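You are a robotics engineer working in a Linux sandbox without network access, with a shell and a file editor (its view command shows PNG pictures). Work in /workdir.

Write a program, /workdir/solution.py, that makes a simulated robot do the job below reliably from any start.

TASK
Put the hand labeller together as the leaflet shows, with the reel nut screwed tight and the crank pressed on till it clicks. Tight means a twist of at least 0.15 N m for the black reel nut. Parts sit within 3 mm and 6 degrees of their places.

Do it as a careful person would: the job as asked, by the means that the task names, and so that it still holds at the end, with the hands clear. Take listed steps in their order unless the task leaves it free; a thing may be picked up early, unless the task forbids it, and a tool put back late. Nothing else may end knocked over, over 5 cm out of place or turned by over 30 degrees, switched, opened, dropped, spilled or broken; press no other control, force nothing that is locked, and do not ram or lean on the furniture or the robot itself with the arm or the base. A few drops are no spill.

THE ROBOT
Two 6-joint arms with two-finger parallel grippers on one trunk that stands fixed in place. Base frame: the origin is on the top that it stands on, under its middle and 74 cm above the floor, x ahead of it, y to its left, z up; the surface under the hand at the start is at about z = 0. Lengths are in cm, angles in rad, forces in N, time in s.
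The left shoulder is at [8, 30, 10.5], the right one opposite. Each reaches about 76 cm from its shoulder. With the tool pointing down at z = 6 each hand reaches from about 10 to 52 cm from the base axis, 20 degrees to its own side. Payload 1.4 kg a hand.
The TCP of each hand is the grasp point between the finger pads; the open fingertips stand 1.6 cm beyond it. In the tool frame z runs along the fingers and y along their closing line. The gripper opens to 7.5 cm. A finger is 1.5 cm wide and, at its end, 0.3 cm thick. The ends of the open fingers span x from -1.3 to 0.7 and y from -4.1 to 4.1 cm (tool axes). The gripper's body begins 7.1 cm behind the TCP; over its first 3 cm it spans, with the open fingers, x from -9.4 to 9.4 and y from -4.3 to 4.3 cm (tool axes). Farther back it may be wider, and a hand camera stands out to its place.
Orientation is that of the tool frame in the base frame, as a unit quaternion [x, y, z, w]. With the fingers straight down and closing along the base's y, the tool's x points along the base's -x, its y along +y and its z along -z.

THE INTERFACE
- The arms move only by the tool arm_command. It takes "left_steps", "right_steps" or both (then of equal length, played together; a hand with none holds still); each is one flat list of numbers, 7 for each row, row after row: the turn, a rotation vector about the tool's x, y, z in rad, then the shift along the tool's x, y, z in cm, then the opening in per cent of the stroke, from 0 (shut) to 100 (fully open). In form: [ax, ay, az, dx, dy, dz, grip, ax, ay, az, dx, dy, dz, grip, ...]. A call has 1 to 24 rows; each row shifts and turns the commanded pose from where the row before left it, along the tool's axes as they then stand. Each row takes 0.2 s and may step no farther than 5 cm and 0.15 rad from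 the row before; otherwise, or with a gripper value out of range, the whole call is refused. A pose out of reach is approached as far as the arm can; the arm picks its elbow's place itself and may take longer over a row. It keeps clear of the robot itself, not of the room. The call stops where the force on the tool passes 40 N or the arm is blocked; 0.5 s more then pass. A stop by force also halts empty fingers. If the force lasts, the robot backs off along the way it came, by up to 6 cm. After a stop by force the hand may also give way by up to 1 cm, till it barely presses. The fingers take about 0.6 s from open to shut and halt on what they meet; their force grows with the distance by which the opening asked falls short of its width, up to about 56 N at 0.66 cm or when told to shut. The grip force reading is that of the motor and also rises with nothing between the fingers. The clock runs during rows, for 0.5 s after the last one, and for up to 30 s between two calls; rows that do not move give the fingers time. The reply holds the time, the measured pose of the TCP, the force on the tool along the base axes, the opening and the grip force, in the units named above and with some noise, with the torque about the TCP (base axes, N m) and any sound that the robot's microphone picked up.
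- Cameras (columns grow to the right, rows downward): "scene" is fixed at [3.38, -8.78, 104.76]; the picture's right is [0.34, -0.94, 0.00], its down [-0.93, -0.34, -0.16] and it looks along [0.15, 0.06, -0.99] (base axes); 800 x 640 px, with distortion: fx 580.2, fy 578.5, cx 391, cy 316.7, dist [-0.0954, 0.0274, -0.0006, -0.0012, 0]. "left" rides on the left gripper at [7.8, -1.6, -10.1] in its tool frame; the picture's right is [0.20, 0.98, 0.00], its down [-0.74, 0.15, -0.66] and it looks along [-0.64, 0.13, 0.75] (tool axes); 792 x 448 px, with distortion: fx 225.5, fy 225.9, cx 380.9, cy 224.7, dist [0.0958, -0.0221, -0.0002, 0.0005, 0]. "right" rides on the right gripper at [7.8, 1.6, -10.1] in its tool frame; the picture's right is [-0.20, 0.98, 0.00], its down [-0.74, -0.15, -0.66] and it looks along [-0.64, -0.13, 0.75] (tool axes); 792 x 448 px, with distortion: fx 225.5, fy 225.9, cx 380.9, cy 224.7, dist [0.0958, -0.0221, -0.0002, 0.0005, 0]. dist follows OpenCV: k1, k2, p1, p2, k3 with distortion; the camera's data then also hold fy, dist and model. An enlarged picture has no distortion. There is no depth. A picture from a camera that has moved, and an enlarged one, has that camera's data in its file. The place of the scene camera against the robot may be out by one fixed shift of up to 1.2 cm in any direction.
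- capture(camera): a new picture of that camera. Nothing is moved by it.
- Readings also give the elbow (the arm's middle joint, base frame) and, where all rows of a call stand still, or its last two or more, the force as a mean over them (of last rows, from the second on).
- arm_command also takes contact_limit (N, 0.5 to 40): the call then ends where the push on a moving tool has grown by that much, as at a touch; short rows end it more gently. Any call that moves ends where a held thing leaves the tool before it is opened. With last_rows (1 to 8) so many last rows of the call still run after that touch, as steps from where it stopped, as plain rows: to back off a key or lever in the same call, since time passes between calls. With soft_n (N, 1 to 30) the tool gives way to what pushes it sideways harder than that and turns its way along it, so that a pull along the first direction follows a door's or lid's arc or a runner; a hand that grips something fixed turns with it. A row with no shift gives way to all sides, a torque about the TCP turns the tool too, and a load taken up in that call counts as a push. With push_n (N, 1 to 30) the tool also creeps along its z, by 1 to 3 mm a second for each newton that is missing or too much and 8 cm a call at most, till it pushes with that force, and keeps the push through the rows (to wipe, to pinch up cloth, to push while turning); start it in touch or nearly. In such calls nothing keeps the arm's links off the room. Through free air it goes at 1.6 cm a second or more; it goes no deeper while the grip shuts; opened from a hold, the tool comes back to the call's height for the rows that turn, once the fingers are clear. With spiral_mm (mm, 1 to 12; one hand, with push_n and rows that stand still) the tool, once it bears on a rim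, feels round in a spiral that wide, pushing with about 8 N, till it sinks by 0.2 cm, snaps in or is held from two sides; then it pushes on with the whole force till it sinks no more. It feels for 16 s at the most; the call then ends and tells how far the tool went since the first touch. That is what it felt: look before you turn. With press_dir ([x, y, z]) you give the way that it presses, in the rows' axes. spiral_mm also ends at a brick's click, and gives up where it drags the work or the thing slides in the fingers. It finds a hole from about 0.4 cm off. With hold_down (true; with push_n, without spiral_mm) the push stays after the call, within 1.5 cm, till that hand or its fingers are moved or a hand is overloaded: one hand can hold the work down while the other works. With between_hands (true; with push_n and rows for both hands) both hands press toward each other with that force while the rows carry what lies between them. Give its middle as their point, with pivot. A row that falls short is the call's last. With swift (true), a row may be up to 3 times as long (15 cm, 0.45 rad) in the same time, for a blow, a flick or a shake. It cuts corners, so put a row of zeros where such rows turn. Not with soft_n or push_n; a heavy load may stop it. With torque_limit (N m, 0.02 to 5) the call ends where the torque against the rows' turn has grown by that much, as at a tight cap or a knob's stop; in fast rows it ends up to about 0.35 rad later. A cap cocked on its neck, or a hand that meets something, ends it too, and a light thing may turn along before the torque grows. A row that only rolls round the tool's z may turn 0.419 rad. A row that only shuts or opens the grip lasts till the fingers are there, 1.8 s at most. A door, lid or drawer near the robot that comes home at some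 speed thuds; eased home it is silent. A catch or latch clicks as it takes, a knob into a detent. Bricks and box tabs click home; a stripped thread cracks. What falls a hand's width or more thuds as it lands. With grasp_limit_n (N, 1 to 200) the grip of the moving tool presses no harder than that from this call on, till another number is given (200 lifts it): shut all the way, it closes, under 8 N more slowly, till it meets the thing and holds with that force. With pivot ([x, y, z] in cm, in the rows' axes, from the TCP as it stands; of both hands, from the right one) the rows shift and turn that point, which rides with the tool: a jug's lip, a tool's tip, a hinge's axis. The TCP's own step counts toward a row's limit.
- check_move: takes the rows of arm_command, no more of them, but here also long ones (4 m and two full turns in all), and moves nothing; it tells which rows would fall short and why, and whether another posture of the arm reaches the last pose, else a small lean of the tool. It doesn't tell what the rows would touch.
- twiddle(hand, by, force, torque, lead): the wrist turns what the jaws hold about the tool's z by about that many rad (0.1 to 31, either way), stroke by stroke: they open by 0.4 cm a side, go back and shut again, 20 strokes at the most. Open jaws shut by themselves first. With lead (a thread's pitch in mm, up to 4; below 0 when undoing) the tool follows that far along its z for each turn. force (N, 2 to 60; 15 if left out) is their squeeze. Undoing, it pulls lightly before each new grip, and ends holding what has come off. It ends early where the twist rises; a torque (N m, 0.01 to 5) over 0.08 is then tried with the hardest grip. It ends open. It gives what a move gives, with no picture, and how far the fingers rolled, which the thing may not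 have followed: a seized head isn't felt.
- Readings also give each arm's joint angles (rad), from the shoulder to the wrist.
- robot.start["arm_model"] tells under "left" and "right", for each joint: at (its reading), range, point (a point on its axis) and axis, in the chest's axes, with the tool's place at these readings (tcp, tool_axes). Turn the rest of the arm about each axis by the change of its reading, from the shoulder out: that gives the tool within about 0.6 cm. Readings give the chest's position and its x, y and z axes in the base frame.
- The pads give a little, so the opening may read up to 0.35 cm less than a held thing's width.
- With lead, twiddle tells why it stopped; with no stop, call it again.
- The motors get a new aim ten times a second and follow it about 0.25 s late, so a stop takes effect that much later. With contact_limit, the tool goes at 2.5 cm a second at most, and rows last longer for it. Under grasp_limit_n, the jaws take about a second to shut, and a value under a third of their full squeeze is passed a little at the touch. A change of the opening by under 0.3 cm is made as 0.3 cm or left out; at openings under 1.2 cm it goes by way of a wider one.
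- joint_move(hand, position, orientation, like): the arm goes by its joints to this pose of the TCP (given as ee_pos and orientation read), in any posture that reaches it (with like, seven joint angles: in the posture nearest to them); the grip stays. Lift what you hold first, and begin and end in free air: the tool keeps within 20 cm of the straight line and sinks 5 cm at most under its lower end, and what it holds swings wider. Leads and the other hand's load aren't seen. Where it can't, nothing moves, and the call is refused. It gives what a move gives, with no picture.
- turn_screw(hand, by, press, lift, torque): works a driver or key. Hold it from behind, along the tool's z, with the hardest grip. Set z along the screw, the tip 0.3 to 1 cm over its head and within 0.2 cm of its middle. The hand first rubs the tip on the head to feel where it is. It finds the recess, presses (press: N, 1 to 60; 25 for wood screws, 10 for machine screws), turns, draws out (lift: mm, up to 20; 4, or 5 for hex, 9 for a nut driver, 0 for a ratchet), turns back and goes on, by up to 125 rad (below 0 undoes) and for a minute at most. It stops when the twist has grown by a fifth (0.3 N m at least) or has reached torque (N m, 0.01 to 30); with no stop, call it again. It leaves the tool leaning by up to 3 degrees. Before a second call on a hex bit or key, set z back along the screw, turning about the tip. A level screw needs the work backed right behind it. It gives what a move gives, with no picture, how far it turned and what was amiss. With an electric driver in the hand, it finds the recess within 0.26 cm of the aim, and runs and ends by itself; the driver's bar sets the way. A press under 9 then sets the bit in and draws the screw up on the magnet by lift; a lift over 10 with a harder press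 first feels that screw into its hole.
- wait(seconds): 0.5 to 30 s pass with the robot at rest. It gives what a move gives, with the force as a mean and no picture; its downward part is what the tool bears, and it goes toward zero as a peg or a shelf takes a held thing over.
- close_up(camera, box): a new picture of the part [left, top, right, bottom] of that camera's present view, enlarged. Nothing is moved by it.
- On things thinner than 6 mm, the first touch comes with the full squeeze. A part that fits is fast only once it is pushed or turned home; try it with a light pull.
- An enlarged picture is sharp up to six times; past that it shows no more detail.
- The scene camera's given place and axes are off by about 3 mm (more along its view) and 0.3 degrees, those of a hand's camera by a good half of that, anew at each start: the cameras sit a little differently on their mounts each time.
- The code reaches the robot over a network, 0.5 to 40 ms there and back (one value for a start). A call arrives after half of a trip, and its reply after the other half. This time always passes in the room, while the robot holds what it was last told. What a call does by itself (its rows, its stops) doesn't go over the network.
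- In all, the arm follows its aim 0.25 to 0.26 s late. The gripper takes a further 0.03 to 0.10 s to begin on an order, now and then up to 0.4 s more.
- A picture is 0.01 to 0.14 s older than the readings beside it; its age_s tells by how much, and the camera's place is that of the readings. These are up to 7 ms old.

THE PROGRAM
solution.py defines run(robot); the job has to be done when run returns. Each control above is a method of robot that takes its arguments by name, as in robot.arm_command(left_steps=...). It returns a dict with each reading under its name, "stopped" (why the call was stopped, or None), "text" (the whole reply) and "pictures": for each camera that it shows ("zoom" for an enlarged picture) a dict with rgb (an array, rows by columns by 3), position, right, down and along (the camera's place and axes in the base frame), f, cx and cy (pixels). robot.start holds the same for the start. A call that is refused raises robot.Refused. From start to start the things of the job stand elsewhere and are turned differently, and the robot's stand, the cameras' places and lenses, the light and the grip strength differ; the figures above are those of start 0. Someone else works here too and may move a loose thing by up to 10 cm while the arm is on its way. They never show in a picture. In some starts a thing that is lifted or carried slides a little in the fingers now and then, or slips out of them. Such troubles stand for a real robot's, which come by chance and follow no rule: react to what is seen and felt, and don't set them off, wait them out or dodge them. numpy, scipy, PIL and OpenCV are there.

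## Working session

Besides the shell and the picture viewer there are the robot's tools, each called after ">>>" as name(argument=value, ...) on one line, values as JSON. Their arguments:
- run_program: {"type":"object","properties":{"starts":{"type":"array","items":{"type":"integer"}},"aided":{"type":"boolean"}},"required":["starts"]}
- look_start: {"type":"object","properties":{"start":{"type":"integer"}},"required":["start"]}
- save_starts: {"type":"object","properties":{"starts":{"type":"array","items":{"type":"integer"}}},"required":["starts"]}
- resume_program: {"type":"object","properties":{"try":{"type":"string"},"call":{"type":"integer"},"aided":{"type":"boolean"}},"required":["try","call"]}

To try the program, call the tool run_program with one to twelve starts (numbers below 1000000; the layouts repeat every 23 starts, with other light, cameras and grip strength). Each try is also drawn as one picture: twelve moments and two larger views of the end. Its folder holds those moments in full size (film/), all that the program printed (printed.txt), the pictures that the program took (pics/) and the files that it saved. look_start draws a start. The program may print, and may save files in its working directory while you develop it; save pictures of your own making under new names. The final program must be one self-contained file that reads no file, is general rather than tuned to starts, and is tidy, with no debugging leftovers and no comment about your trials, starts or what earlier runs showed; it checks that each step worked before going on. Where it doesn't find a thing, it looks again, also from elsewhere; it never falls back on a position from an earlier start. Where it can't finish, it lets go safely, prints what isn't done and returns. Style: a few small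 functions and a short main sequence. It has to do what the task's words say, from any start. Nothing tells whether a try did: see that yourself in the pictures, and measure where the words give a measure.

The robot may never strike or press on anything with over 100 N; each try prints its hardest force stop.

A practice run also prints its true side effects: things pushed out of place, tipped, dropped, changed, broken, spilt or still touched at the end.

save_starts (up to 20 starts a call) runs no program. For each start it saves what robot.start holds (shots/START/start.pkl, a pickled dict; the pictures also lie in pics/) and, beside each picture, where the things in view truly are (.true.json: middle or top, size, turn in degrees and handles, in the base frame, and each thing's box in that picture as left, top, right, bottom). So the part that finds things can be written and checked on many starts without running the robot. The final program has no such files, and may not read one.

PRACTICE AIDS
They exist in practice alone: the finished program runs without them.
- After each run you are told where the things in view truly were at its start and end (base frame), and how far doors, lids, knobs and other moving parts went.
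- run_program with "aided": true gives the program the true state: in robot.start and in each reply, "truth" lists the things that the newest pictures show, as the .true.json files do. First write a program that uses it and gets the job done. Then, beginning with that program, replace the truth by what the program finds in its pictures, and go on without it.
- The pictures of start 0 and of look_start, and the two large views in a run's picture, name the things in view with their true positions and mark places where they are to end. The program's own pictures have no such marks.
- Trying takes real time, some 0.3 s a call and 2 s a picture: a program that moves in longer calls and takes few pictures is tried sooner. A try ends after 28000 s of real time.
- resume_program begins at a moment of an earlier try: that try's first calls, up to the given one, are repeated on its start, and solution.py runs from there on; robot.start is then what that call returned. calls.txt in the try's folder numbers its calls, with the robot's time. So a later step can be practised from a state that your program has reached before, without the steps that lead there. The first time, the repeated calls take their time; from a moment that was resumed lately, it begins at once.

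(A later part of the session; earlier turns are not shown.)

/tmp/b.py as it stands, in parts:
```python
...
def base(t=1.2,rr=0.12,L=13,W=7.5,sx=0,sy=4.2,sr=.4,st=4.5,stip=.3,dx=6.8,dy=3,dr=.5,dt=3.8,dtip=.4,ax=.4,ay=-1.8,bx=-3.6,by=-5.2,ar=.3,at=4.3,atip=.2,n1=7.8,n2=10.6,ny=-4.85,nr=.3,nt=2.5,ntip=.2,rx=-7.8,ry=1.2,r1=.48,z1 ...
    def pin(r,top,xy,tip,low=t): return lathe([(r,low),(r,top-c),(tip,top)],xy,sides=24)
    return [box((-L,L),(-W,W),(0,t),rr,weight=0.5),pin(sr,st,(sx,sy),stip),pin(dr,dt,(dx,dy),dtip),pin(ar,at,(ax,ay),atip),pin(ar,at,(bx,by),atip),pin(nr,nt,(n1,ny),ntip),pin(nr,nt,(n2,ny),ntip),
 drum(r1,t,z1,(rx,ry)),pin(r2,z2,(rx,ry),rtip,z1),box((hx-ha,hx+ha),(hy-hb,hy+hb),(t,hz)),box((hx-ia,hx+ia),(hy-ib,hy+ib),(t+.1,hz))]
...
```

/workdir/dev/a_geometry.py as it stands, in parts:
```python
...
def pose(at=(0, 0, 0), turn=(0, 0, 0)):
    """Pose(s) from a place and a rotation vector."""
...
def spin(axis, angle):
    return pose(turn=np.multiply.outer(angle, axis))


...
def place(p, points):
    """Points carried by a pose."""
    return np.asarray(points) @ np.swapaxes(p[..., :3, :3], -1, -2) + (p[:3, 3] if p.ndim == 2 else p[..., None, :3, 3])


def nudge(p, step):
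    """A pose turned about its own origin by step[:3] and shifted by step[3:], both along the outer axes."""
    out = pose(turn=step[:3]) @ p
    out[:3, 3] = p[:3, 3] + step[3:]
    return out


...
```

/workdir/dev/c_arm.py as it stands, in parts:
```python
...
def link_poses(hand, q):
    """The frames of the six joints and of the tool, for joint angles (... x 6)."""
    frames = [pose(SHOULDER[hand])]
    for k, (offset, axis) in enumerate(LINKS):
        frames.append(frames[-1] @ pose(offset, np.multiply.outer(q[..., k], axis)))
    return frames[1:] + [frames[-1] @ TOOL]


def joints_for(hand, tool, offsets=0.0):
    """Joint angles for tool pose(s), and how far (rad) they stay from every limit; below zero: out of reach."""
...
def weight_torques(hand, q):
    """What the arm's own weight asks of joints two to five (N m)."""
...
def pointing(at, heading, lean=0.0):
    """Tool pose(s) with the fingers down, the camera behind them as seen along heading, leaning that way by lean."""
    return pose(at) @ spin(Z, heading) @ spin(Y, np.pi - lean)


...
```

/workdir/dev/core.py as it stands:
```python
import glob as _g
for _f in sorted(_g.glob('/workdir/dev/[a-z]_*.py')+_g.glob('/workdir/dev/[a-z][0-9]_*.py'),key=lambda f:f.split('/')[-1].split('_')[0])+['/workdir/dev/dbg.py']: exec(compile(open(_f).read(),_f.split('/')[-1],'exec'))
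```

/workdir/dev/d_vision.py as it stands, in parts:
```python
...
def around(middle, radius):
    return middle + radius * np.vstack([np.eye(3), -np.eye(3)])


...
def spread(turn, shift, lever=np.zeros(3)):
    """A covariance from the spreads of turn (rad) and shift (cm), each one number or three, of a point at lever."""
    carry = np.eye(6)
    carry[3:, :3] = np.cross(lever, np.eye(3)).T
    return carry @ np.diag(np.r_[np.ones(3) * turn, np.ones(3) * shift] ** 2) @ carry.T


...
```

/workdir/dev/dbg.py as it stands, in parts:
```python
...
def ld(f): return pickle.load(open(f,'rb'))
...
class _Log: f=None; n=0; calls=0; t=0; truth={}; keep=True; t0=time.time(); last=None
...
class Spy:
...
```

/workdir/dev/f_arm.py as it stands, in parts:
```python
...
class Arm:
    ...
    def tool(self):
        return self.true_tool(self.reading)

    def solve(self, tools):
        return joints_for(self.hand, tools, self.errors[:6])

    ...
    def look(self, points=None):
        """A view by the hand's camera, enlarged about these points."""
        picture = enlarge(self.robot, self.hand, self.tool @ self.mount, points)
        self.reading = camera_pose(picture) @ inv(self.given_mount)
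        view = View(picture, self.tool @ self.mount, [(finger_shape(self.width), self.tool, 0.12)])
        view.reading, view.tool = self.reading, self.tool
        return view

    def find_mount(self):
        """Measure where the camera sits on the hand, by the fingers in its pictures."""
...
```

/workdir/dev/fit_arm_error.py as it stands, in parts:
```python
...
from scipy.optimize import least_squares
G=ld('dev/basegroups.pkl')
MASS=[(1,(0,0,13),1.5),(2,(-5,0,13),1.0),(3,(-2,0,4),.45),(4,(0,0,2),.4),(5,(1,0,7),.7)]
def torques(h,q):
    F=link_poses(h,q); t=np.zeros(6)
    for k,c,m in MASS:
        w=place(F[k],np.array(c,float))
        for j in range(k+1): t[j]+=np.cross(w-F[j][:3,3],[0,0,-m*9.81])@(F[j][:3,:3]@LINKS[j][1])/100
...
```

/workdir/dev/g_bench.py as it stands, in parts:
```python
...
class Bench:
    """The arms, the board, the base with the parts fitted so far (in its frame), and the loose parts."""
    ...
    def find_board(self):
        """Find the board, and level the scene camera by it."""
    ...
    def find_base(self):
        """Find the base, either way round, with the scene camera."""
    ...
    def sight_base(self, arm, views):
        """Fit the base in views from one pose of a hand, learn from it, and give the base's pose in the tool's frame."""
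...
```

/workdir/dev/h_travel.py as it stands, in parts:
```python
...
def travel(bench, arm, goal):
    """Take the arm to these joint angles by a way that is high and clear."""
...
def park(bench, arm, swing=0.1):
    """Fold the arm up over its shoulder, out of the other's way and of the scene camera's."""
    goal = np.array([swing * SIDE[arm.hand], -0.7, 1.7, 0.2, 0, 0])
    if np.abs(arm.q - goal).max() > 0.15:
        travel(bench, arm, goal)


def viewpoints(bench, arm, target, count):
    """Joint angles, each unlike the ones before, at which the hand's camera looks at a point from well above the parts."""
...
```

```bash
cd /workdir; cat runs/008_start0/log.txt; grep -v travel runs/008_start11/log.txt | cut -c1-200; head -8 runs/008_start0/raw.txt | cut -c1-300
```

```text
[0 t0 r0] travel left 0 [ 0.1 -0.7  1.7  0.2  0.   0. ]
[1 t4 r4] travel right 0 [-0.1 -0.7  1.7  0.2  0.   0. ]
[3 t8 r9] board [31.56  4.28 -0.62] [ -0.8   0.9 -89.4] 0.69
[5 t8 r13] base [29.46  4.26  0.82] [  0.4  -0.1 -89.4] 0.53
[7 t11 r15] mount left [-0.13 -0.06  0.09] [-0. -0.  0.] 0.38
[9 t12 r16] mount left [-0.15 -0.06  0.06] [-0.  0.  0.] 0.4
[9 t12 r17] travel left 0 [-0.78 -0.35  2.32  0.49  0.17 -1.41]
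[11 t16 r23] sight left score 0.61 seen 696 reach 3.5 [ 1.01 -2.07  0.96] [-2.3 -3.9  2.7]
[11 t16 r23] travel left 0 [-1.09 -0.45  2.19  1.05 -0.19  1.42]
[14 t23 r32] sight left score 0.67 seen 726 reach 0.5 [0.32 0.17 0.24] [ 0.4 -0.5 -0.1]
[14 t23 r32] travel left 0 [-1.    0.28  1.4   1.34 -0.39 -0.24]
[16 t28 r37] sight left score 0.63 seen 740 reach 0.5 [-0.09  0.23 -0.04] [-0.2  0.   0.4]
[16 t28 r37] travel left 0 [-0.28 -0.11  1.99  1.27  0.51 -0.55]
[18 t31 r42] sight left score 0.63 seen 854 reach 0.5 [-0.45 -0.05 -0.39] [-0.3  0.9 -0.1]
[18 t31 r42] travel left 0 [ 0.1 -0.7  1.7  0.2  0.   0. ]
[19 t36 r47] errors left [ 0.02 -0.35  0.91  1.8  -1.8   4.53  0.04  0.09  0.13  0.79] [27.78  4.96  0.8 ] [  0.    0.  -88.8]
[21 t37 r50] mount right [ 0.02 -0.1  -0.06] [ 0. -0.  0.] 0.37
[23 t38 r52] mount right [ 0.05 -0.09 -0.13] [0.1 0.  0. ] 0.35
[23 t38 r52] travel right 0 [ 0.95  0.48  1.33  1.15 -0.29  1.46]
[26 t44 r60] sight right score 0.64 seen 492 reach 3.2 [-0.27  0.04  0.36] [-0.4  1.8 -3.4]
[26 t44 r60] travel right 0 [ 0.88  0.13  1.78  0.89  0.4  -1.46]
[29 t52 r69] sight right score 0.72 seen 246 reach 0.5 [-0.08  0.42  0.3 ] [-0.3  0.5  0. ]
[29 t52 r69] travel right 0 [ 0.67  0.62  0.98  1.31 -0.57 -0.3 ]
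[31 t55 r74] sight right score 0.78 seen 405 reach 0.5 [ 0.18  0.25 -0.19] [ 0.  -0.3 -0.2]
[31 t55 r74] travel right 0 [1.27 0.12 1.78 1.12 0.59 0.  ]
[33 t58 r78] sight right score 0.60 seen 624 reach 0.5 [-0.32 -0.12  0.3 ] [0.1 1.1 0.2]
[33 t58 r79] travel right 0 [-0.1 -0.7  1.7  0.2  0.   0. ]
[34 t64 r84] errors right [ 0.7   0.63  0.94  1.15  0.83 -2.44 -0.05  0.09  0.35  1.07] [27.5   4.47  0.8 ] [  0.    0.  -89.3]
[34 t64 r84] true base {'name': 'labeller base', 'centre': [28.6, 4.4, 4.3], 'size': [26.0, 15.0, 6.9], 'yaw': -89.0, 'tilt': 0, 'foot_top_z': [0.8, 7.7]}
[34 t64 r84] board [29.6  4.5 -0. ] [  0.    0.  -89.3]
[3 t8 r9] board [35.55 -2.36 -0.71] [ -0.7  -0.  -90.4] 0.64
[5 t8 r12] base [36.03  2.71  0.81] [-0.  -0.7  2.8] 0.57
[7 t11 r15] mount left [ 0.26 -0.07  0.14] [ 0.  0. -0.] 0.28
[9 t12 r16] mount left [ 0.25 -0.03  0.09] [-0.  0.  0.] 0.28
[11 t16 r22] sight left score 0.66 seen 662 reach 3.5 [-0.79  0.11  0.96] [ 0.2 -2.   0.4]
[14 t23 r31] sight left score 0.61 seen 706 reach 0.8 [ 0.7   0.15 -0.43] [-0.  -0.   0.1]
[16 t28 r37] sight left score 0.67 seen 633 reach 0.5 [-0.27 -0.44  0.13] [-0.2 -0.2 -0.3]
[18 t31 r42] sight left score 0.62 seen 793 reach 0.5 [ 0.11  0.37 -0.23] [0.2 0.1 0.3]
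[19 t36 r46] errors left [ 0.13 -0.78  1.63  0.93  1.47 -0.98  0.07  0.06 -0.21  0.97] [34.33  3.07  0.8 ] [0.  0.  3.3]
[21 t37 r49] mount right [-0.13 -0.04  0.07] [-0. -0.  0.] 0.28
[23 t38 r51] mount right [-0.18 -0.06  0.12] [ 0.1  0.  -0. ] 0.35
[25 t42 r57] sight right score 0.63 seen 834 reach 3.5 [ 0.88 -1.97 -0.77] [-3.5  3.6  2.2]
[27 t48 r64] sight right score 0.72 seen 677 reach 0.5 [-0.29  0.18 -0.56] [-0.8  0.2 -0.1]
[29 t51 r69] sight right score 0.58 seen 797 reach 0.5 [0.07 0.09 0.24] [0.4 0.4 0.1]
[31 t56 r76] sight right score 0.68 seen 557 reach 0.5 [ 0.12 -0.19  0.13] [-0.2  0.1 -0.2]
[33 t63 r83] errors right [ 2.44  0.43 -0.7  -4.36  0.12  1.6   0.04  0.08  0.69  0.22] [35.96  4.71  0.8 ] [0.  0.  6.1]
[33 t63 r83] true base {'name': 'labeller base', 'centre': [35.4, 3.2, 4.3], 'size': [26.0, 15.0, 6.9], 'yaw': 3.0, 'tilt': 0, 'foot_top_z': [0.8, 7.7]}
[33 t63 r83] board [35.77 -0.37  0.  ] [  0.   0. -87.]
1 arm_command {'left_steps': (18, [-0.07, -1.95, -0.03, -34.4, 3.6, -31.47], 100)} -> [32.1, 32.55, 54.03] F[-0.3, -1.0, 1.9] T[0.01, 0.05, 0.02] w7.51 g0.0 None ["left joints allow a turn about the tool's z of: [1.92, -1.92]"]
2 arm_command {'right_steps': (18, [0.07, -1.95, 0.03, -34.47, -3.6, -30.13], 100)} -> [31.95, -32.68, 54.25] F[0.2, 0.7, 2.2] T[-0.02, 0.06, -0.04] w7.51 g0.1 None ["right joints allow a turn about the tool's z of: [1.92, -1.92]"]
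3 close_up {'camera': 'scene', 'box': [0, 0, 800, 640]} 
4 close_up {'camera': 'scene', 'box': [0, 0, 800, 640]} 
5 close_up {'camera': 'scene', 'box': [276, 175, 469, 330]} 
6 arm_command {'left_steps': (1, [0.0, 0.0, 0.0, 0.0, 0.0, 0.0], 27)} -> [32.07, 32.58, 54.03] F[0.3, 0.5, 1.0] T[-0.03, 0.03, -0.01] w1.98 g0.0 None ["left joints allow a turn about the tool's z of: [1.92, -1.92]"]
7 close_up {'camera': 'left', 'box': [314, 184, 446, 259]} 
8 arm_command {'left_steps': (1, [0.0, 0.0, 0.0, 0.0, 0.0, 0.0], 67)} -> [32.04, 32.63, 54.17] F[0.5, -1.3, -0.3] T[0.02, 0.05, 0.06] w4.99 g0.0 None ["left joints allow a turn about the tool's z of: [1.92, -1.92]"]
```

```bash
cd /workdir; cat > solution.py <<'E'
exec(open('/workdir/dev/core.py').read())
def run(robot):
    robot=Spy(robot)
    bench=Bench(robot)
    for arm in bench.arms: park(bench,arm)
    board=bench.find_board(); bench.find_base(); bench.board=board
    data=[]; first=bench.base
    for arm in bench.arms:
        arm.find_mount()
        for k in range(3):
          for q in viewpoints(bench, arm, bench.base[:3, 3]+[0,0,(0,0,-8)[k]], 4):
            travel(bench, arm, q)
            v=arm.look(place(bench.base, BASE[0].points * 1.2))
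            rel=bench.sight_base(arm,[v]); 
            vs=[arm.look(place(bench.base, around(np.array([x,0,2.]),np.array([7,8,2])))) for x in (-6.5,6.5)]
            f=fit(vs,BASE,arm.tool@rel,spread(.02,.5),(.3,.15,.08,.06))
            data.append(dict(hand=arm.hand,reading=v.reading,rel=rel,rel2=inv(arm.tool)@f.at,score=f.score,cov=f.cov,mount=arm.mount,given=arm.given_mount))
        park(bench,arm)
    pickle.dump((data,_Log.truth['labeller base'],first),open('cal.pkl','wb'))
E
```

```text
(no output)
```

>>> run_program(starts=[11,5], aided=true)

```text
start 11: the program ran to its end; ended at 135 s after 116 calls; force stops 0; side effects: none; picture: runs/009_start11/film.png
truly, at the start (base frame, cm): labeller base middle [35.4, 3.2, 4.3], turned 3.0 degrees; grey reel hub middle [48.2, 29.2, 2.1], turned -161.0 degrees; ampoule label roll middle [34.5, 16.5, 1.9], turned -90.0 degrees; red reel cover middle [30.4, 28.5, 1.5], turned 60.0 degrees; white guide roller middle [15.4, -4.7, 1.4], turned -153.0 degrees; white guide roller middle [20.9, -26.3, 2.2], turned 39.0 degrees; steel peel plate middle [46.0, -8.0, 2.5], turned -90.0 degrees; blue take-up spool middle [41.0, -36.2, 2.0], turned 116.0 degrees; black drive drum middle [46.9, -21.1, 2.8], turned -63.0 degrees; orange ampoule nest middle [22.2, -13.6, 1.6], turned 175.0 degrees; black reel nut middle [49.7, -10.4, 1.5], turned 142.0 degrees; crank middle [33.1, -34.4, 1.7], turned 118.0 degrees; labeller work board middle [35.0, -2.0, 1.0], turned -90.0 degrees; labeller leaflet middle [62.5, -2.0, 13.3], turned -90.0 degrees
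truly, at the end (base frame, cm): labeller base middle [35.4, 3.2, 4.3], turned 3.0 degrees; grey reel hub middle [48.2, 29.2, 2.1], turned -161.0 degrees; ampoule label roll middle [34.5, 16.5, 1.9], turned -90.0 degrees; red reel cover middle [30.4, 28.5, 1.5], turned 60.0 degrees; white guide roller middle [15.4, -4.7, 1.4], turned -153.0 degrees; white guide roller middle [20.9, -26.3, 2.2], turned 39.0 degrees; steel peel plate middle [46.0, -8.0, 2.5], turned -90.0 degrees; blue take-up spool middle [41.0, -36.2, 2.0], turned 116.0 degrees; black drive drum middle [46.9, -21.1, 2.8], turned -63.0 degrees; orange ampoule nest middle [22.2, -13.6, 1.6], turned 175.0 degrees; black reel nut middle [49.7, -10.4, 1.5], turned 142.0 degrees; crank middle [33.1, -34.4, 1.7], turned 118.0 degrees

start 5: the program ran to its end; ended at 153 s after 122 calls; force stops 0; side effects: none; picture: runs/009_start5/film.png
truly, at the start (base frame, cm): labeller base middle [33.0, 8.0, 4.3], turned -90.0 degrees; grey reel hub middle [44.9, 38.4, 2.1], turned -105.0 degrees; ampoule label roll middle [34.5, 26.5, 1.9], turned -90.0 degrees; red reel cover middle [21.8, 30.5, 1.5], turned 27.0 degrees; white guide roller middle [28.4, 41.9, 1.4], turned 164.0 degrees; white guide roller middle [8.2, -10.8, 1.4], turned -139.0 degrees; steel peel plate middle [46.0, 2.0, 2.5], turned -90.0 degrees; blue take-up spool middle [36.7, -24.1, 2.3], turned 116.0 degrees; black drive drum middle [46.0, -9.0, 2.8], turned 158.0 degrees; orange ampoule nest middle [27.3, -20.7, 1.6], turned 108.0 degrees; black reel nut middle [46.8, 16.0, 1.5], turned -28.0 degrees; crank middle [51.0, -19.7, 1.5], turned 46.0 degrees; labeller work board middle [35.0, 8.0, 1.0],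 turned -90.0 degrees; labeller leaflet middle [61.6, 8.5, 13.3], turned -89.0 degrees
truly, at the end (base frame, cm): labeller base middle [33.0, 8.0, 4.3], turned -90.0 degrees; grey reel hub middle [44.9, 38.4, 2.1], turned -105.0 degrees; ampoule label roll middle [34.5, 26.5, 1.9], turned -90.0 degrees; red reel cover middle [21.8, 30.5, 1.5], turned 27.0 degrees; white guide roller middle [28.4, 41.9, 1.4], turned 164.0 degrees; white guide roller middle [8.2, -10.8, 1.4], turned -139.0 degrees; steel peel plate middle [46.0, 2.0, 2.5], turned -90.0 degrees; blue take-up spool middle [36.7, -24.1, 2.3], turned 116.0 degrees; black drive drum middle [46.0, -9.0, 2.8], turned 158.0 degrees; orange ampoule nest middle [27.3, -20.7, 1.6], turned 108.0 degrees; black reel nut middle [46.8, 16.0, 1.5], turned -28.0 degrees; crank middle [51.0, -19.7, 1.5], turned 46.0 degrees
```

```bash
cd /workdir; cat > /tmp/k.py <<'E'
exec(open('/workdir/dev/core.py').read())
for run in sys.argv[1:]:
    data,tb,first=ld(run+'/cal.pkl'); T=pose([*tb['centre'][:2],.8],[0,0,tb['yaw']*DEG])
    d=np.array([gap(x['rel'],x['rel2']) for x in data]); print(run,'wide vs zoom: mean',d.mean(0).round(3),'sd',d.std(0).round(3),'cov sd',np.mean([np.sqrt(np.diag(x['cov'])) for x in data],0).round(4))
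    for h in HANDS:
        D=[x for x in data if x['hand']==h]; Q=np.array([joints_for(h,x['reading'])[0] for x in D]); W=weight_torques(h,Q); REL=np.array([x['rel2'] for x in D])
        base=dict(dq=[.03]*6,flex=[.0007,.001,.005,.01],B=[0,0,.02,.05,.05,0],M=[0]*6,play=[0]*4,gain=[0]*6)
        for name,ch in (('plain',{}),('freeB',dict(B=[0,0,.05,2,2,0])),('M',dict(M=[.004]*3+[.1]*3)),('Mbig',dict(M=[.02]*3+[1]*3)),('tiltB',dict(B=[.01,.01,.02,.05,.05,.3])),('gain',dict(gain=[.01]*6)),('flex',dict(flex=[.01]*4))):
            S={**base,**ch}; sig=np.concatenate([S[k] for k in base])
            def res(x):
                q=Q+x[:6]+((Arm.FLEX+x[6:10])*W+x[22:26]*np.tanh(W/.3))@np.eye(4,6,1)+x[26:32]*(Q-Q.mean(0))
                tools=link_poses(h,q)[-1]@pose(x[19:22],x[16:19]); B=nudge(T,x[10:16])
                return np.array([gap(t,B@inv(r)) for t,r in zip(tools,REL)])
            x=least_squares(lambda x:np.r_[(res(x*sig)/([.002]*3+[.04]*3)).ravel(),x],np.zeros(32)).x*sig; r=res(x)
            print(' ',h[0],f'{name:6}','rms',np.degrees(r[:,:3].std(0)).round(2),r[:,3:].std(0).round(2),'dq',np.degrees(x[:6]).round(1),'fl',np.degrees(Arm.FLEX+x[6:10]).round(2),
              {'freeB':x[12:15].round(2),'M':(x[16:22]*np.r_[[57]*3,1,1,1]).round(2),'Mbig':(x[16:22]*np.r_[[57]*3,1,1,1]).round(2),'tiltB':(x[10:16]*np.r_[[57]*3,1,1,1]).round(2),'gain':x[26:32].round(3)}.get(name,''))
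E
python /tmp/k.py runs/009_start11 runs/009_start5
```

```text
runs/009_start11 wide vs zoom: mean [-0.    -0.    -0.    -0.014  0.014 -0.017] sd [0.002 0.002 0.002 0.027 0.023 0.028] cov sd [0.001 0.001 0.001 0.008 0.006 0.013]
  l plain  rms [0.09 0.13 0.16] [0.11 0.13 0.09] dq [ 1.4  0.1  1.6  0.2  1.5 -0.7] fl [ 0.01 -0.    0.32  0.51] 
  l freeB  rms [0.09 0.11 0.17] [0.1  0.11 0.09] dq [ 0.3 -0.7  2.5  0.2  1.5 -0.8] fl [ 0.05 -0.05  0.39  0.84] [ 0.   -0.98 -0.08]
  l M      rms [0.1  0.1  0.17] [0.06 0.06 0.08] dq [ 1.3  0.1  0.2  0.9  1.5 -0.8] fl [0.03 0.11 0.34 0.82] [ 0.02  0.04 -0.04 -0.17  0.07  0.36]
  l Mbig   rms [0.11 0.1  0.17] [0.06 0.06 0.08] dq [ 1.3  0.1  0.   1.   1.5 -0.6] fl [0.03 0.12 0.37 0.91] [ 0.03  0.04 -0.28 -0.18  0.06  0.41]
  l tiltB  rms [0.11 0.15 0.11] [0.08 0.11 0.08] dq [ 1.7 -0.6  0.8  1.2  1.9 -0.9] fl [ 0.02 -0.01  0.29  0.33] [-0.76 -0.08  1.52 -0.24  0.21  0.79]
  l gain   rms [0.09 0.13 0.17] [0.06 0.09 0.09] dq [ 1.4  0.6  0.6  0.1  1.5 -0.8] fl [0.02 0.06 0.71 1.99] [-0.017 -0.007  0.001  0.014  0.011 -0.003]
  l flex   rms [0.09 0.14 0.16] [0.1  0.13 0.09] dq [ 1.4  0.2  2.4  0.2  1.5 -0.7] fl [ 0.   -0.14  0.46  0.5 ] 
  r plain  rms [0.13 0.88 0.19] [0.24 0.09 0.13] dq [ 1.6 -1.7  2.6 -4.6  0.2  1.8] fl [ 0.09 -0.1   0.28  1.14] 
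  r freeB  rms [0.1  0.85 0.17] [0.22 0.07 0.13] dq [ 0.3  0.3  0.5 -4.3  0.3  1.9] fl [ 0.01 -0.02  0.22  0.64] [0.01 1.67 0.29]
  r M      rms [0.23 0.81 0.16] [0.22 0.07 0.13] dq [ 1.5 -1.9  3.1 -4.8  0.   1.7] fl [ 0.09 -0.11 -0.    0.96] [ 0.34  0.17  0.02 -0.11  0.04 -0.09]
  r Mbig   rms [0.24 0.81 0.16] [0.22 0.07 0.13] dq [ 1.5 -1.9  3.1 -4.8  0.   1.2] fl [ 0.09 -0.11 -0.02  0.94] [ 0.35  0.17  0.52 -0.11  0.07 -0.1 ]
  r tiltB  rms [0.14 0.9  0.2 ] [0.22 0.08 0.09] dq [ 1.1 -0.9 -1.2 -1.7 -0.5  2.1] fl [0.14 0.01 1.07 1.74] [-0.41  1.58  1.7   0.27  0.3   0.43]
  r gain   rms [0.17 0.89 0.22] [0.24 0.09 0.12] dq [ 1.6 -1.4  2.9 -4.9  0.2  1.8] fl [-0.01 -0.02  0.3   0.86] [ 0.006  0.    -0.02  -0.017 -0.002 -0.001]
  r flex   rms [0.12 0.89 0.19] [0.24 0.1  0.12] dq [ 1.6 -1.7  6.8 -5.   0.2  1.8] fl [ 0.07 -0.84  1.13  1.15] 
runs/009_start5 wide vs zoom: mean [ 0.    -0.001 -0.    -0.015  0.006 -0.027] sd [0.002 0.003 0.001 0.034 0.044 0.044] cov sd [0.001 0.001 0.001 0.006 0.006 0.011]
  l plain  rms [0.28 0.12 0.22] [0.1  0.04 0.15] dq [-0.8 -0.9  1.3 -2.8 -0.5 -0.6] fl [0.05 0.04 0.54 0.19] 
  l freeB  rms [0.28 0.1  0.22] [0.08 0.05 0.15] dq [-0.1 -0.5  0.9 -2.8 -0.6 -0.6] fl [ 0.03  0.06  0.45 -0.01] [-0.01  0.7   0.03]
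  l M      rms [0.18 0.13 0.18] [0.08 0.04 0.12] dq [-0.7 -0.9  1.6 -3.2 -0.4 -0.3] fl [ 0.05  0.08  0.44 -0.01] [-0.36  0.1   0.04  0.05 -0.12 -0.21]
  l Mbig   rms [0.18 0.13 0.18] [0.08 0.05 0.12] dq [-0.7 -0.9  1.7 -3.3 -0.4 -0.2] fl [ 0.05  0.08  0.41 -0.06] [-0.37  0.1  -0.06  0.06 -0.13 -0.25]
  l tiltB  rms [0.15 0.13 0.19] [0.05 0.05 0.04] dq [-0.4 -0.1  0.8 -2.  -0.  -1. ] fl [0.07 0.02 0.46 1.07] [ 0.01  1.31 -0.35  0.14 -0.11 -0.27]
  l gain   rms [0.26 0.16 0.2 ] [0.09 0.05 0.15] dq [-0.8 -1.   1.6 -2.6 -0.6 -0.5] fl [ 0.06 -0.01  0.24 -0.05] [ 0.004  0.     0.001 -0.007 -0.002 -0.003]
  l flex   rms [0.27 0.12 0.22] [0.1  0.04 0.15] dq [-0.8 -0.9  1.8 -2.8 -0.6 -0.6] fl [ 0.05 -0.05  0.63  0.18] 
  r plain  rms [0.16 0.11 0.21] [0.09 0.13 0.18] dq [-0.8  0.6  1.4  1.6  0.7 -1.6] fl [-0.    0.05 -0.22  0.17] 
  r freeB  rms [0.18 0.08 0.22] [0.08 0.11 0.18] dq [-0.2 -0.3  2.3  1.5  0.7 -1.6] fl [ 0.03  0.01 -0.25  0.48] [-0.01 -0.84 -0.29]
  r M      rms [0.18 0.17 0.2 ] [0.08 0.07 0.13] dq [-0.9  0.8  0.4  1.6  0.7 -1.8] fl [-0.    0.12  0.19  0.59] [ 0.01  0.1  -0.1   0.12  0.17  0.12]
  r Mbig   rms [0.18 0.18 0.2 ] [0.08 0.07 0.13] dq [-0.9  0.8  0.4  1.6  0.7 -1.3] fl [-0.    0.12  0.21  0.63] [ 0.01  0.1  -0.58  0.12  0.14  0.13]
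  r tiltB  rms [0.13 0.17 0.13] [0.07 0.09 0.04] dq [-1.5 -0.2  1.4  1.3 -0.2 -1. ] fl [ 0.01  0.07 -0.18 -0.21] [ 1.42  0.57 -1.76 -0.16 -0.22  0.51]
  r gain   rms [0.17 0.14 0.19] [0.1  0.11 0.17] dq [-0.8  0.4  0.8  1.9  0.7 -1.6] fl [ 0.08  0.03 -0.36  0.14] [-0.012 -0.007  0.009  0.008 -0.005  0.   ]
  r flex   rms [0.17 0.11 0.21] [0.09 0.12 0.18] dq [-0.8  0.6  1.7  1.7  0.7 -1.6] fl [-0.01 -0.   -0.31  0.18] 
```

```bash
cd /workdir; cat > /tmp/k2.py <<'E'
exec(open('/workdir/dev/core.py').read())
sets=[]
for run in sorted(glob.glob('runs/*/cal.pkl')):
    data,tb,first=ld(run); T=pose([*tb['centre'][:2],.8],[0,0,tb['yaw']*DEG])
    for h in HANDS:
        D=[x for x in data if x['hand']==h]; sets.append((run[5:-8]+h[0],h,T,np.array([joints_for(h,x['reading'])[0] for x in D]),np.array([x['rel2'] for x in D]),[x['score'] for x in D]))
def fk(h,q,L):
    f=pose(SHOULDER[h])
    for k,(o,a) in enumerate(LINKS): f=f@pose(o)@pose(L[k,3:],L[k,:3])@spin(a,q[:,k])
    return f@TOOL@pose(L[6,3:],L[6,:3])
names=[f'dq{i}' for i in range(6)]+[f'flex{i}' for i in range(1,5)]+[f'B{c}' for c in 'rx ry rz x y z'.split()]+[f'L{k}{c}' for k in range(7) for c in 'rx ry rz x y z'.split()]+[f'play{i}' for i in range(1,5)]+[f'gain{i}' for i in range(6)]+[f'sin{i}' for i in range(6)]+[f'cos{i}' for i in range(6)]
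def model(h,T,Q,REL,x):
    W=weight_torques(h,Q)
    q=Q+x[:6]+((Arm.FLEX+x[6:10])*W+x[58:62]*np.tanh(W/.2))@np.eye(4,6,1)+x[62:68]*(Q-Q.mean(0))+x[68:74]*np.sin(2*Q)+x[74:80]*np.cos(2*Q)
    tools=fk(h,q,x[16:58].reshape(7,6)); B=nudge(T,x[10:16])
    return np.array([gap(t,B@inv(r)) for t,r in zip(tools,REL)])
lin=[]
for name,h,T,Q,REL,sc in sets:
    x=np.zeros(80); x[:6]=least_squares(lambda d:(model(h,T,Q,REL,np.r_[d,np.zeros(74)])/([.002]*3+[.05]*3)).ravel(),np.zeros(6),loss='soft_l1').x
    r=model(h,T,Q,REL,x); bad=np.abs(r[:,:3]).max(1)>1.5*DEG
    if bad.any(): print(name,'outlier',np.nonzero(bad)[0],np.round(sc,2)); Q,REL=Q[~bad],REL[~bad]; r=model(h,T,Q,REL,x)
    J=np.stack([(model(h,T,Q,REL,x+d)-r).ravel()/1e-5 for d in 1e-5*np.eye(80)],1); lin.append((name,r.ravel()-J@x,J))
def nll(S,show=False):
    sig=np.array([S.get(n,0) for n in names]); t=0
    for name,r,J in lin:
        N=np.tile([S['nr']]*3+[S['nt']]*3,len(r)//6)**2; K=J*sig**2@J.T+np.diag(N); a=np.linalg.solve(K,r); t+=.5*(r@a+np.linalg.slogdet(K)[1])
        if show: x=-sig**2*(J.T@a); print(name,' '.join(f'{n}={v*(1 if n[-2:] not in("rx","ry","rz") and n[0] in "BL" else 57.3):.2f}' for n,v,s in zip(names,x,sig) if s and n[0]!='B'))
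    return t
S={**{f'dq{i}':.03 for i in range(6)},'flex1':.0007,'flex2':.001,'flex3':.005,'flex4':.01,'Brz':.007,'Bx':.04,'By':.04,'Bz':.02,'nr':.003,'nt':.1}
def tune(S):
    return min((nll({**S,'nr':a,'nt':b}),a,b) for a in (.001,.0015,.002,.003) for b in (.02,.03,.045,.07,.1))
for it in range(8):
    v,S['nr'],S['nt']=tune(S); c=sorted((min((nll({**S,n:s*(1 if n[-2:] not in("rx","ry","rz") and n[0] in "BL" else .05)}),s) for s in (.05,.15,.4)),n) for n in names if n not in S and n[0]!='B')
    print(round(v,1),S['nr'],S['nt'],[(n,round(a-v,1),s) for (a,s),n in c[:5]])
    (a,s),n=c[0]
    if a>v-2: break
    S[n]=s*(1 if n[-2:] not in("rx","ry","rz") and n[0] in "BL" else .05)
nll(S,True)
E
python /tmp/k2.py
```

```text
009_start11r outlier [0] [0.34 0.73 0.74 0.7  0.68 0.66 0.67 0.69 0.74 0.73 0.65 0.72]
-654.9 0.003 0.1 [('L0x', np.float64(-173.1), 0.4), ('L0y', np.float64(-109.0), 0.4), ('L0ry', np.float64(-97.3), 0.4), ('L1x', np.float64(-73.3), 0.4), ('L3z', np.float64(-71.9), 0.4)]
-828.0 0.003 0.1 [('L0ry', np.float64(-86.6), 0.4), ('L0rx', np.float64(-45.9), 0.4), ('L5y', np.float64(-32.9), 0.4), ('L1rx', np.float64(-17.4), 0.4), ('L6y', np.float64(-16.2), 0.15)]
-915.1 0.002 0.1 [('gain0', np.float64(-21.5), 0.15), ('cos0', np.float64(-20.2), 0.15), ('L6rx', np.float64(-13.1), 0.05), ('L2z', np.float64(-10.2), 0.15), ('L0z', np.float64(-9.1), 0.4)]
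-941.7 0.002 0.07 [('L6rx', np.float64(-14.7), 0.05), ('L2z', np.float64(-14.2), 0.15), ('L0z', np.float64(-12.5), 0.4), ('L1z', np.float64(-12.5), 0.4), ('L4z', np.float64(-12.0), 0.4)]
-956.4 0.002 0.07 [('L2z', np.float64(-13.1), 0.15), ('L0z', np.float64(-12.1), 0.4), ('L1z', np.float64(-12.1), 0.4), ('L4z', np.float64(-9.2), 0.4), ('L6x', np.float64(-7.3), 0.05)]
-969.5 0.002 0.07 [('L6x', np.float64(-8.6), 0.05), ('L6y', np.float64(-3.8), 0.05), ('L6rz', np.float64(-3.7), 0.15), ('L1rx', np.float64(-1.0), 0.05), ('L0y', np.float64(-0.8), 0.15)]
-978.1 0.002 0.07 [('L6y', np.float64(-4.0), 0.05), ('L6rz', np.float64(-3.9), 0.15), ('L1rx', np.float64(-1.2), 0.05), ('L4ry', np.float64(-0.9), 0.4), ('L0y', np.float64(-0.9), 0.15)]
-990.2 0.002 0.045 [('L6z', np.float64(-7.8), 0.15), ('L5z', np.float64(-7.8), 0.15), ('L0y', np.float64(-1.8), 0.4), ('L3rz', np.float64(-1.8), 0.05), ('L2rz', np.float64(-1.7), 0.05)]
009_start11l dq0=0.96 dq1=0.12 dq2=0.65 dq3=1.01 dq4=1.84 dq5=-1.10 flex1=0.01 flex2=-0.02 flex3=-0.13 flex4=0.24 L0ry=-0.70 L0x=0.49 L2z=-0.17 L6rx=0.06 L6x=-0.12 L6y=0.08 L6z=0.24 gain0=-0.31
009_start11r dq0=-0.52 dq1=0.71 dq2=-0.01 dq3=-4.36 dq4=-0.35 dq5=2.32 flex1=0.00 flex2=-0.02 flex3=-0.14 flex4=0.20 L0ry=-1.35 L0x=-2.00 L2z=-0.24 L6rx=0.05 L6x=-0.07 L6y=0.00 L6z=-0.01 gain0=-0.46
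009_start5l dq0=0.16 dq1=0.38 dq2=0.64 dq3=-2.76 dq4=0.08 dq5=-0.76 flex1=-0.01 flex2=0.02 flex3=-0.17 flex4=-0.18 L0ry=-1.16 L0x=-0.67 L2z=-0.04 L6rx=-0.26 L6x=0.02 L6y=-0.03 L6z=0.03 gain0=-0.21
009_start5r dq0=-0.05 dq1=0.70 dq2=1.39 dq3=1.36 dq4=-0.09 dq5=-1.24 flex1=-0.00 flex2=0.00 flex3=-0.22 flex4=0.20 L0ry=-1.38 L0x=1.13 L2z=-0.15 L6rx=-0.03 L6x=0.05 L6y=0.08 L6z=-0.06 gain0=-0.46
```

```bash
cd /workdir; python - <<'E'
s=open('/tmp/k2.py').read()
s=s.replace("def fk(","""G=ld('dev/basegroups.pkl')
for run in ('runs/005_start2','runs/005_start9','runs/005_start7'):
  for h in HANDS:
    gs=[g for g in G if g['run']==run and g['cam']==h and g['score']>0.54]
    sets.append((run[5:]+h[0],h,gs[0]['true'],np.array([joints_for(h,g['read'])[0] for g in gs]),np.array([inv(g['read'])@g['at'] for g in gs]),[g['score'] for g in gs]))
def fk(""")
s=s[:s.index("S={**")]
s+='''
def show(S):
    sig=np.array([S.get(n,0) for n in names]); print(round(nll(S),1)); on=[k for k,n in enumerate(names) if sig[k] and n[0]!='B']
    sc=np.array([(1 if n[-2:] not in("rx","ry","rz") and n[0] in "BL" else 57.3) for n in names]); print(' '*13,' '.join(f'{names[k]:>5}' for k in on))
    for name,r,J in lin:
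        N=np.tile([S['nr']]*3+[S['nt']]*3,len(r)//6)**2; K=J*sig**2@J.T+np.diag(N); a=np.linalg.solve(K,r); x=-sig**2*(J.T@a); P=sig**2-sig**4*np.diag(J.T@np.linalg.solve(K,J))
        e=(r+J@x).reshape(-1,6); print(f'{name:13}',' '.join(f'{x[k]*sc[k]:5.2f}' for k in on),len(e),np.degrees(e[:,:3].std()).round(2),e[:,3:].std().round(3))
    print('sd'.ljust(13),' '.join(f'{P[k]**.5*sc[k]:5.2f}' for k in on))
S={**{f'dq{i}':.03 for i in range(6)},'flex1':.0007,'flex2':.001,'flex3':.005,'flex4':.01,'Brz':.007,'Bx':.04,'By':.04,'Bz':.02,'nr':.002,'nt':.05}
S.update({f'L0{c}':s for c,s in zip('rx ry x y z'.split(),(.03,.03,1,1,1))}); S.update({f'L6{c}':s for c,s in zip('rx ry x y z'.split(),(.003,.003,.15,.15,.15))})
show(S)
'''
open('/tmp/k3.py','w').write(s)
E
python /tmp/k3.py
```

```text
009_start11r outlier [0] [0.34 0.73 0.74 0.7  0.68 0.66 0.67 0.69 0.74 0.73 0.65 0.72]
-2607.4
                dq0   dq1   dq2   dq3   dq4   dq5 flex1 flex2 flex3 flex4  L0rx  L0ry   L0x   L0y   L0z  L6rx  L6ry   L6x   L6y   L6z
009_start11l   0.08 -0.32 -0.01  1.91  1.91 -1.15  0.02 -0.03 -0.17  0.13  0.21 -0.60  0.94  0.46 -0.50  0.05  0.04 -0.14  0.09  0.30 12 0.08 0.039
009_start11r   0.02 -0.00 -1.28 -2.90 -0.38  2.36  0.00 -0.03 -0.16 -0.47 -0.49 -0.98 -1.69 -0.32 -0.83  0.06 -0.06 -0.09  0.00  0.02 11 0.11 0.044
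009_start5l    0.16  0.09  0.42 -2.32  0.10 -0.75  0.00  0.00 -0.14 -0.10  0.06 -1.12 -0.63 -0.02 -0.21 -0.26  0.10  0.02 -0.03  0.07 12 0.09 0.035
009_start5r    0.03 -0.40  0.40  2.67 -0.10 -1.18  0.01 -0.01 -0.19 -0.36 -0.57 -1.02  1.26  0.03 -0.74 -0.03  0.06  0.05  0.09 -0.03 12 0.11 0.041
005_start2l    0.26  0.53 -0.22 -1.58  0.28  0.03 -0.02  0.00  0.08  0.35  0.10 -0.88 -0.70  0.01 -0.17 -0.06 -0.01  0.09  0.08 -0.11 14 0.14 0.057
005_start2r    0.03  0.05 -0.41 -2.01 -0.51  1.55 -0.02  0.01 -0.17 -0.20 -0.06 -1.01 -0.74 -0.22 -0.63  0.08  0.11 -0.12 -0.10  0.25 14 0.09 0.041
005_start9l    0.30  0.63 -0.44  0.96  0.87 -1.94 -0.00 -0.02  0.23  0.23  0.05 -1.20  0.23  0.11 -0.49  0.02 -0.10  0.01 -0.13 -0.01 14 0.13 0.053
005_start9r   -0.78 -0.19  0.02 -0.81 -3.22 -0.42 -0.02  0.00 -0.29  0.48 -0.54 -0.75 -0.11 -0.33 -0.62  0.10 -0.08 -0.10 -0.08 -0.08 10 0.09 0.05
005_start7l    0.16  0.49 -0.17 -1.81  0.83 -3.76 -0.01 -0.00 -0.10 -0.02  0.13 -1.40 -0.67  0.37 -0.43  0.05 -0.19 -0.14  0.27  0.13 13 0.11 0.038
005_start7r   -0.12  0.17 -0.51  2.49  0.50  2.43 -0.01 -0.00  0.14  0.05 -0.08 -0.91  0.91  0.09 -0.81  0.04  0.05  0.21  0.16 -0.12 13 0.09 0.04
sd             0.38  0.34  0.48  0.36  0.11  0.11  0.01  0.05  0.14  0.31  0.23  0.15  0.26  0.16  0.18  0.05  0.05  0.03  0.02  0.08
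```

```bash
cd /workdir; cat >> /tmp/k3.py <<'E'
sig=np.array([S.get(n,0) for n in names]); out=[]
pts=[(40,30,12,0),(30,30,6,0),(20,30,6,0),(45,30,4,0),(30,10,6,0),(30,10,6,-.7),(25,0,6,-.7),(35,45,6,0),(30,10,20,0),(15,5,5,-1.2)]
for (name,r,J),st in zip(lin,sets):
    N=np.tile([S['nr']]*3+[S['nt']]*3,len(r)//6)**2; K=J*sig**2@J.T+np.diag(N); x=-sig**2*(J.T@np.linalg.solve(K,r)); h=st[1]; s=SIDE[h]
    P=np.array([pointing((a,s*b,c),s*d) for a,b,c,d in pts]); Q=joints_for(h,P)[0]
    q=Q+x[:6]+((Arm.FLEX+x[6:10])*weight_torques(h,Q))@np.eye(4,6,1); out.append((fk(h,q,x[16:58].reshape(7,6))-P)[:,:3,3]*[1,s,1])
out=np.array(out)
for k,p in enumerate(pts): print(p,out[:,k].mean(0).round(2),out[:,k].std(0).round(2))
E
python /tmp/k3.py | tail -10
```

```text
(40, 30, 12, 0) [-0.03 -0.03 -0.32] [0.18 0.14 0.13]
(30, 30, 6, 0) [ 0.02 -0.04 -0.35] [0.2  0.15 0.15]
(20, 30, 6, 0) [ 0.03 -0.07 -0.44] [0.19 0.16 0.18]
(45, 30, 4, 0) [ 0.02  0.02 -0.32] [0.19 0.14 0.13]
(30, 10, 6, 0) [-0.06  0.   -0.49] [0.1  0.49 0.12]
(30, 10, 6, -0.7) [-0.13  0.   -0.53] [0.14 0.57 0.15]
(25, 0, 6, -0.7) [-0.14  0.03 -0.71] [0.32 0.74 0.14]
(35, 45, 6, 0) [ 0.06  0.   -0.34] [0.24 0.48 0.16]
(30, 10, 20, 0) [-0.18 -0.14 -0.48] [0.15 0.45 0.12]
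(15, 5, 5, -1.2) [-0.2   0.07 -0.74] [0.53 0.87 0.17]
```

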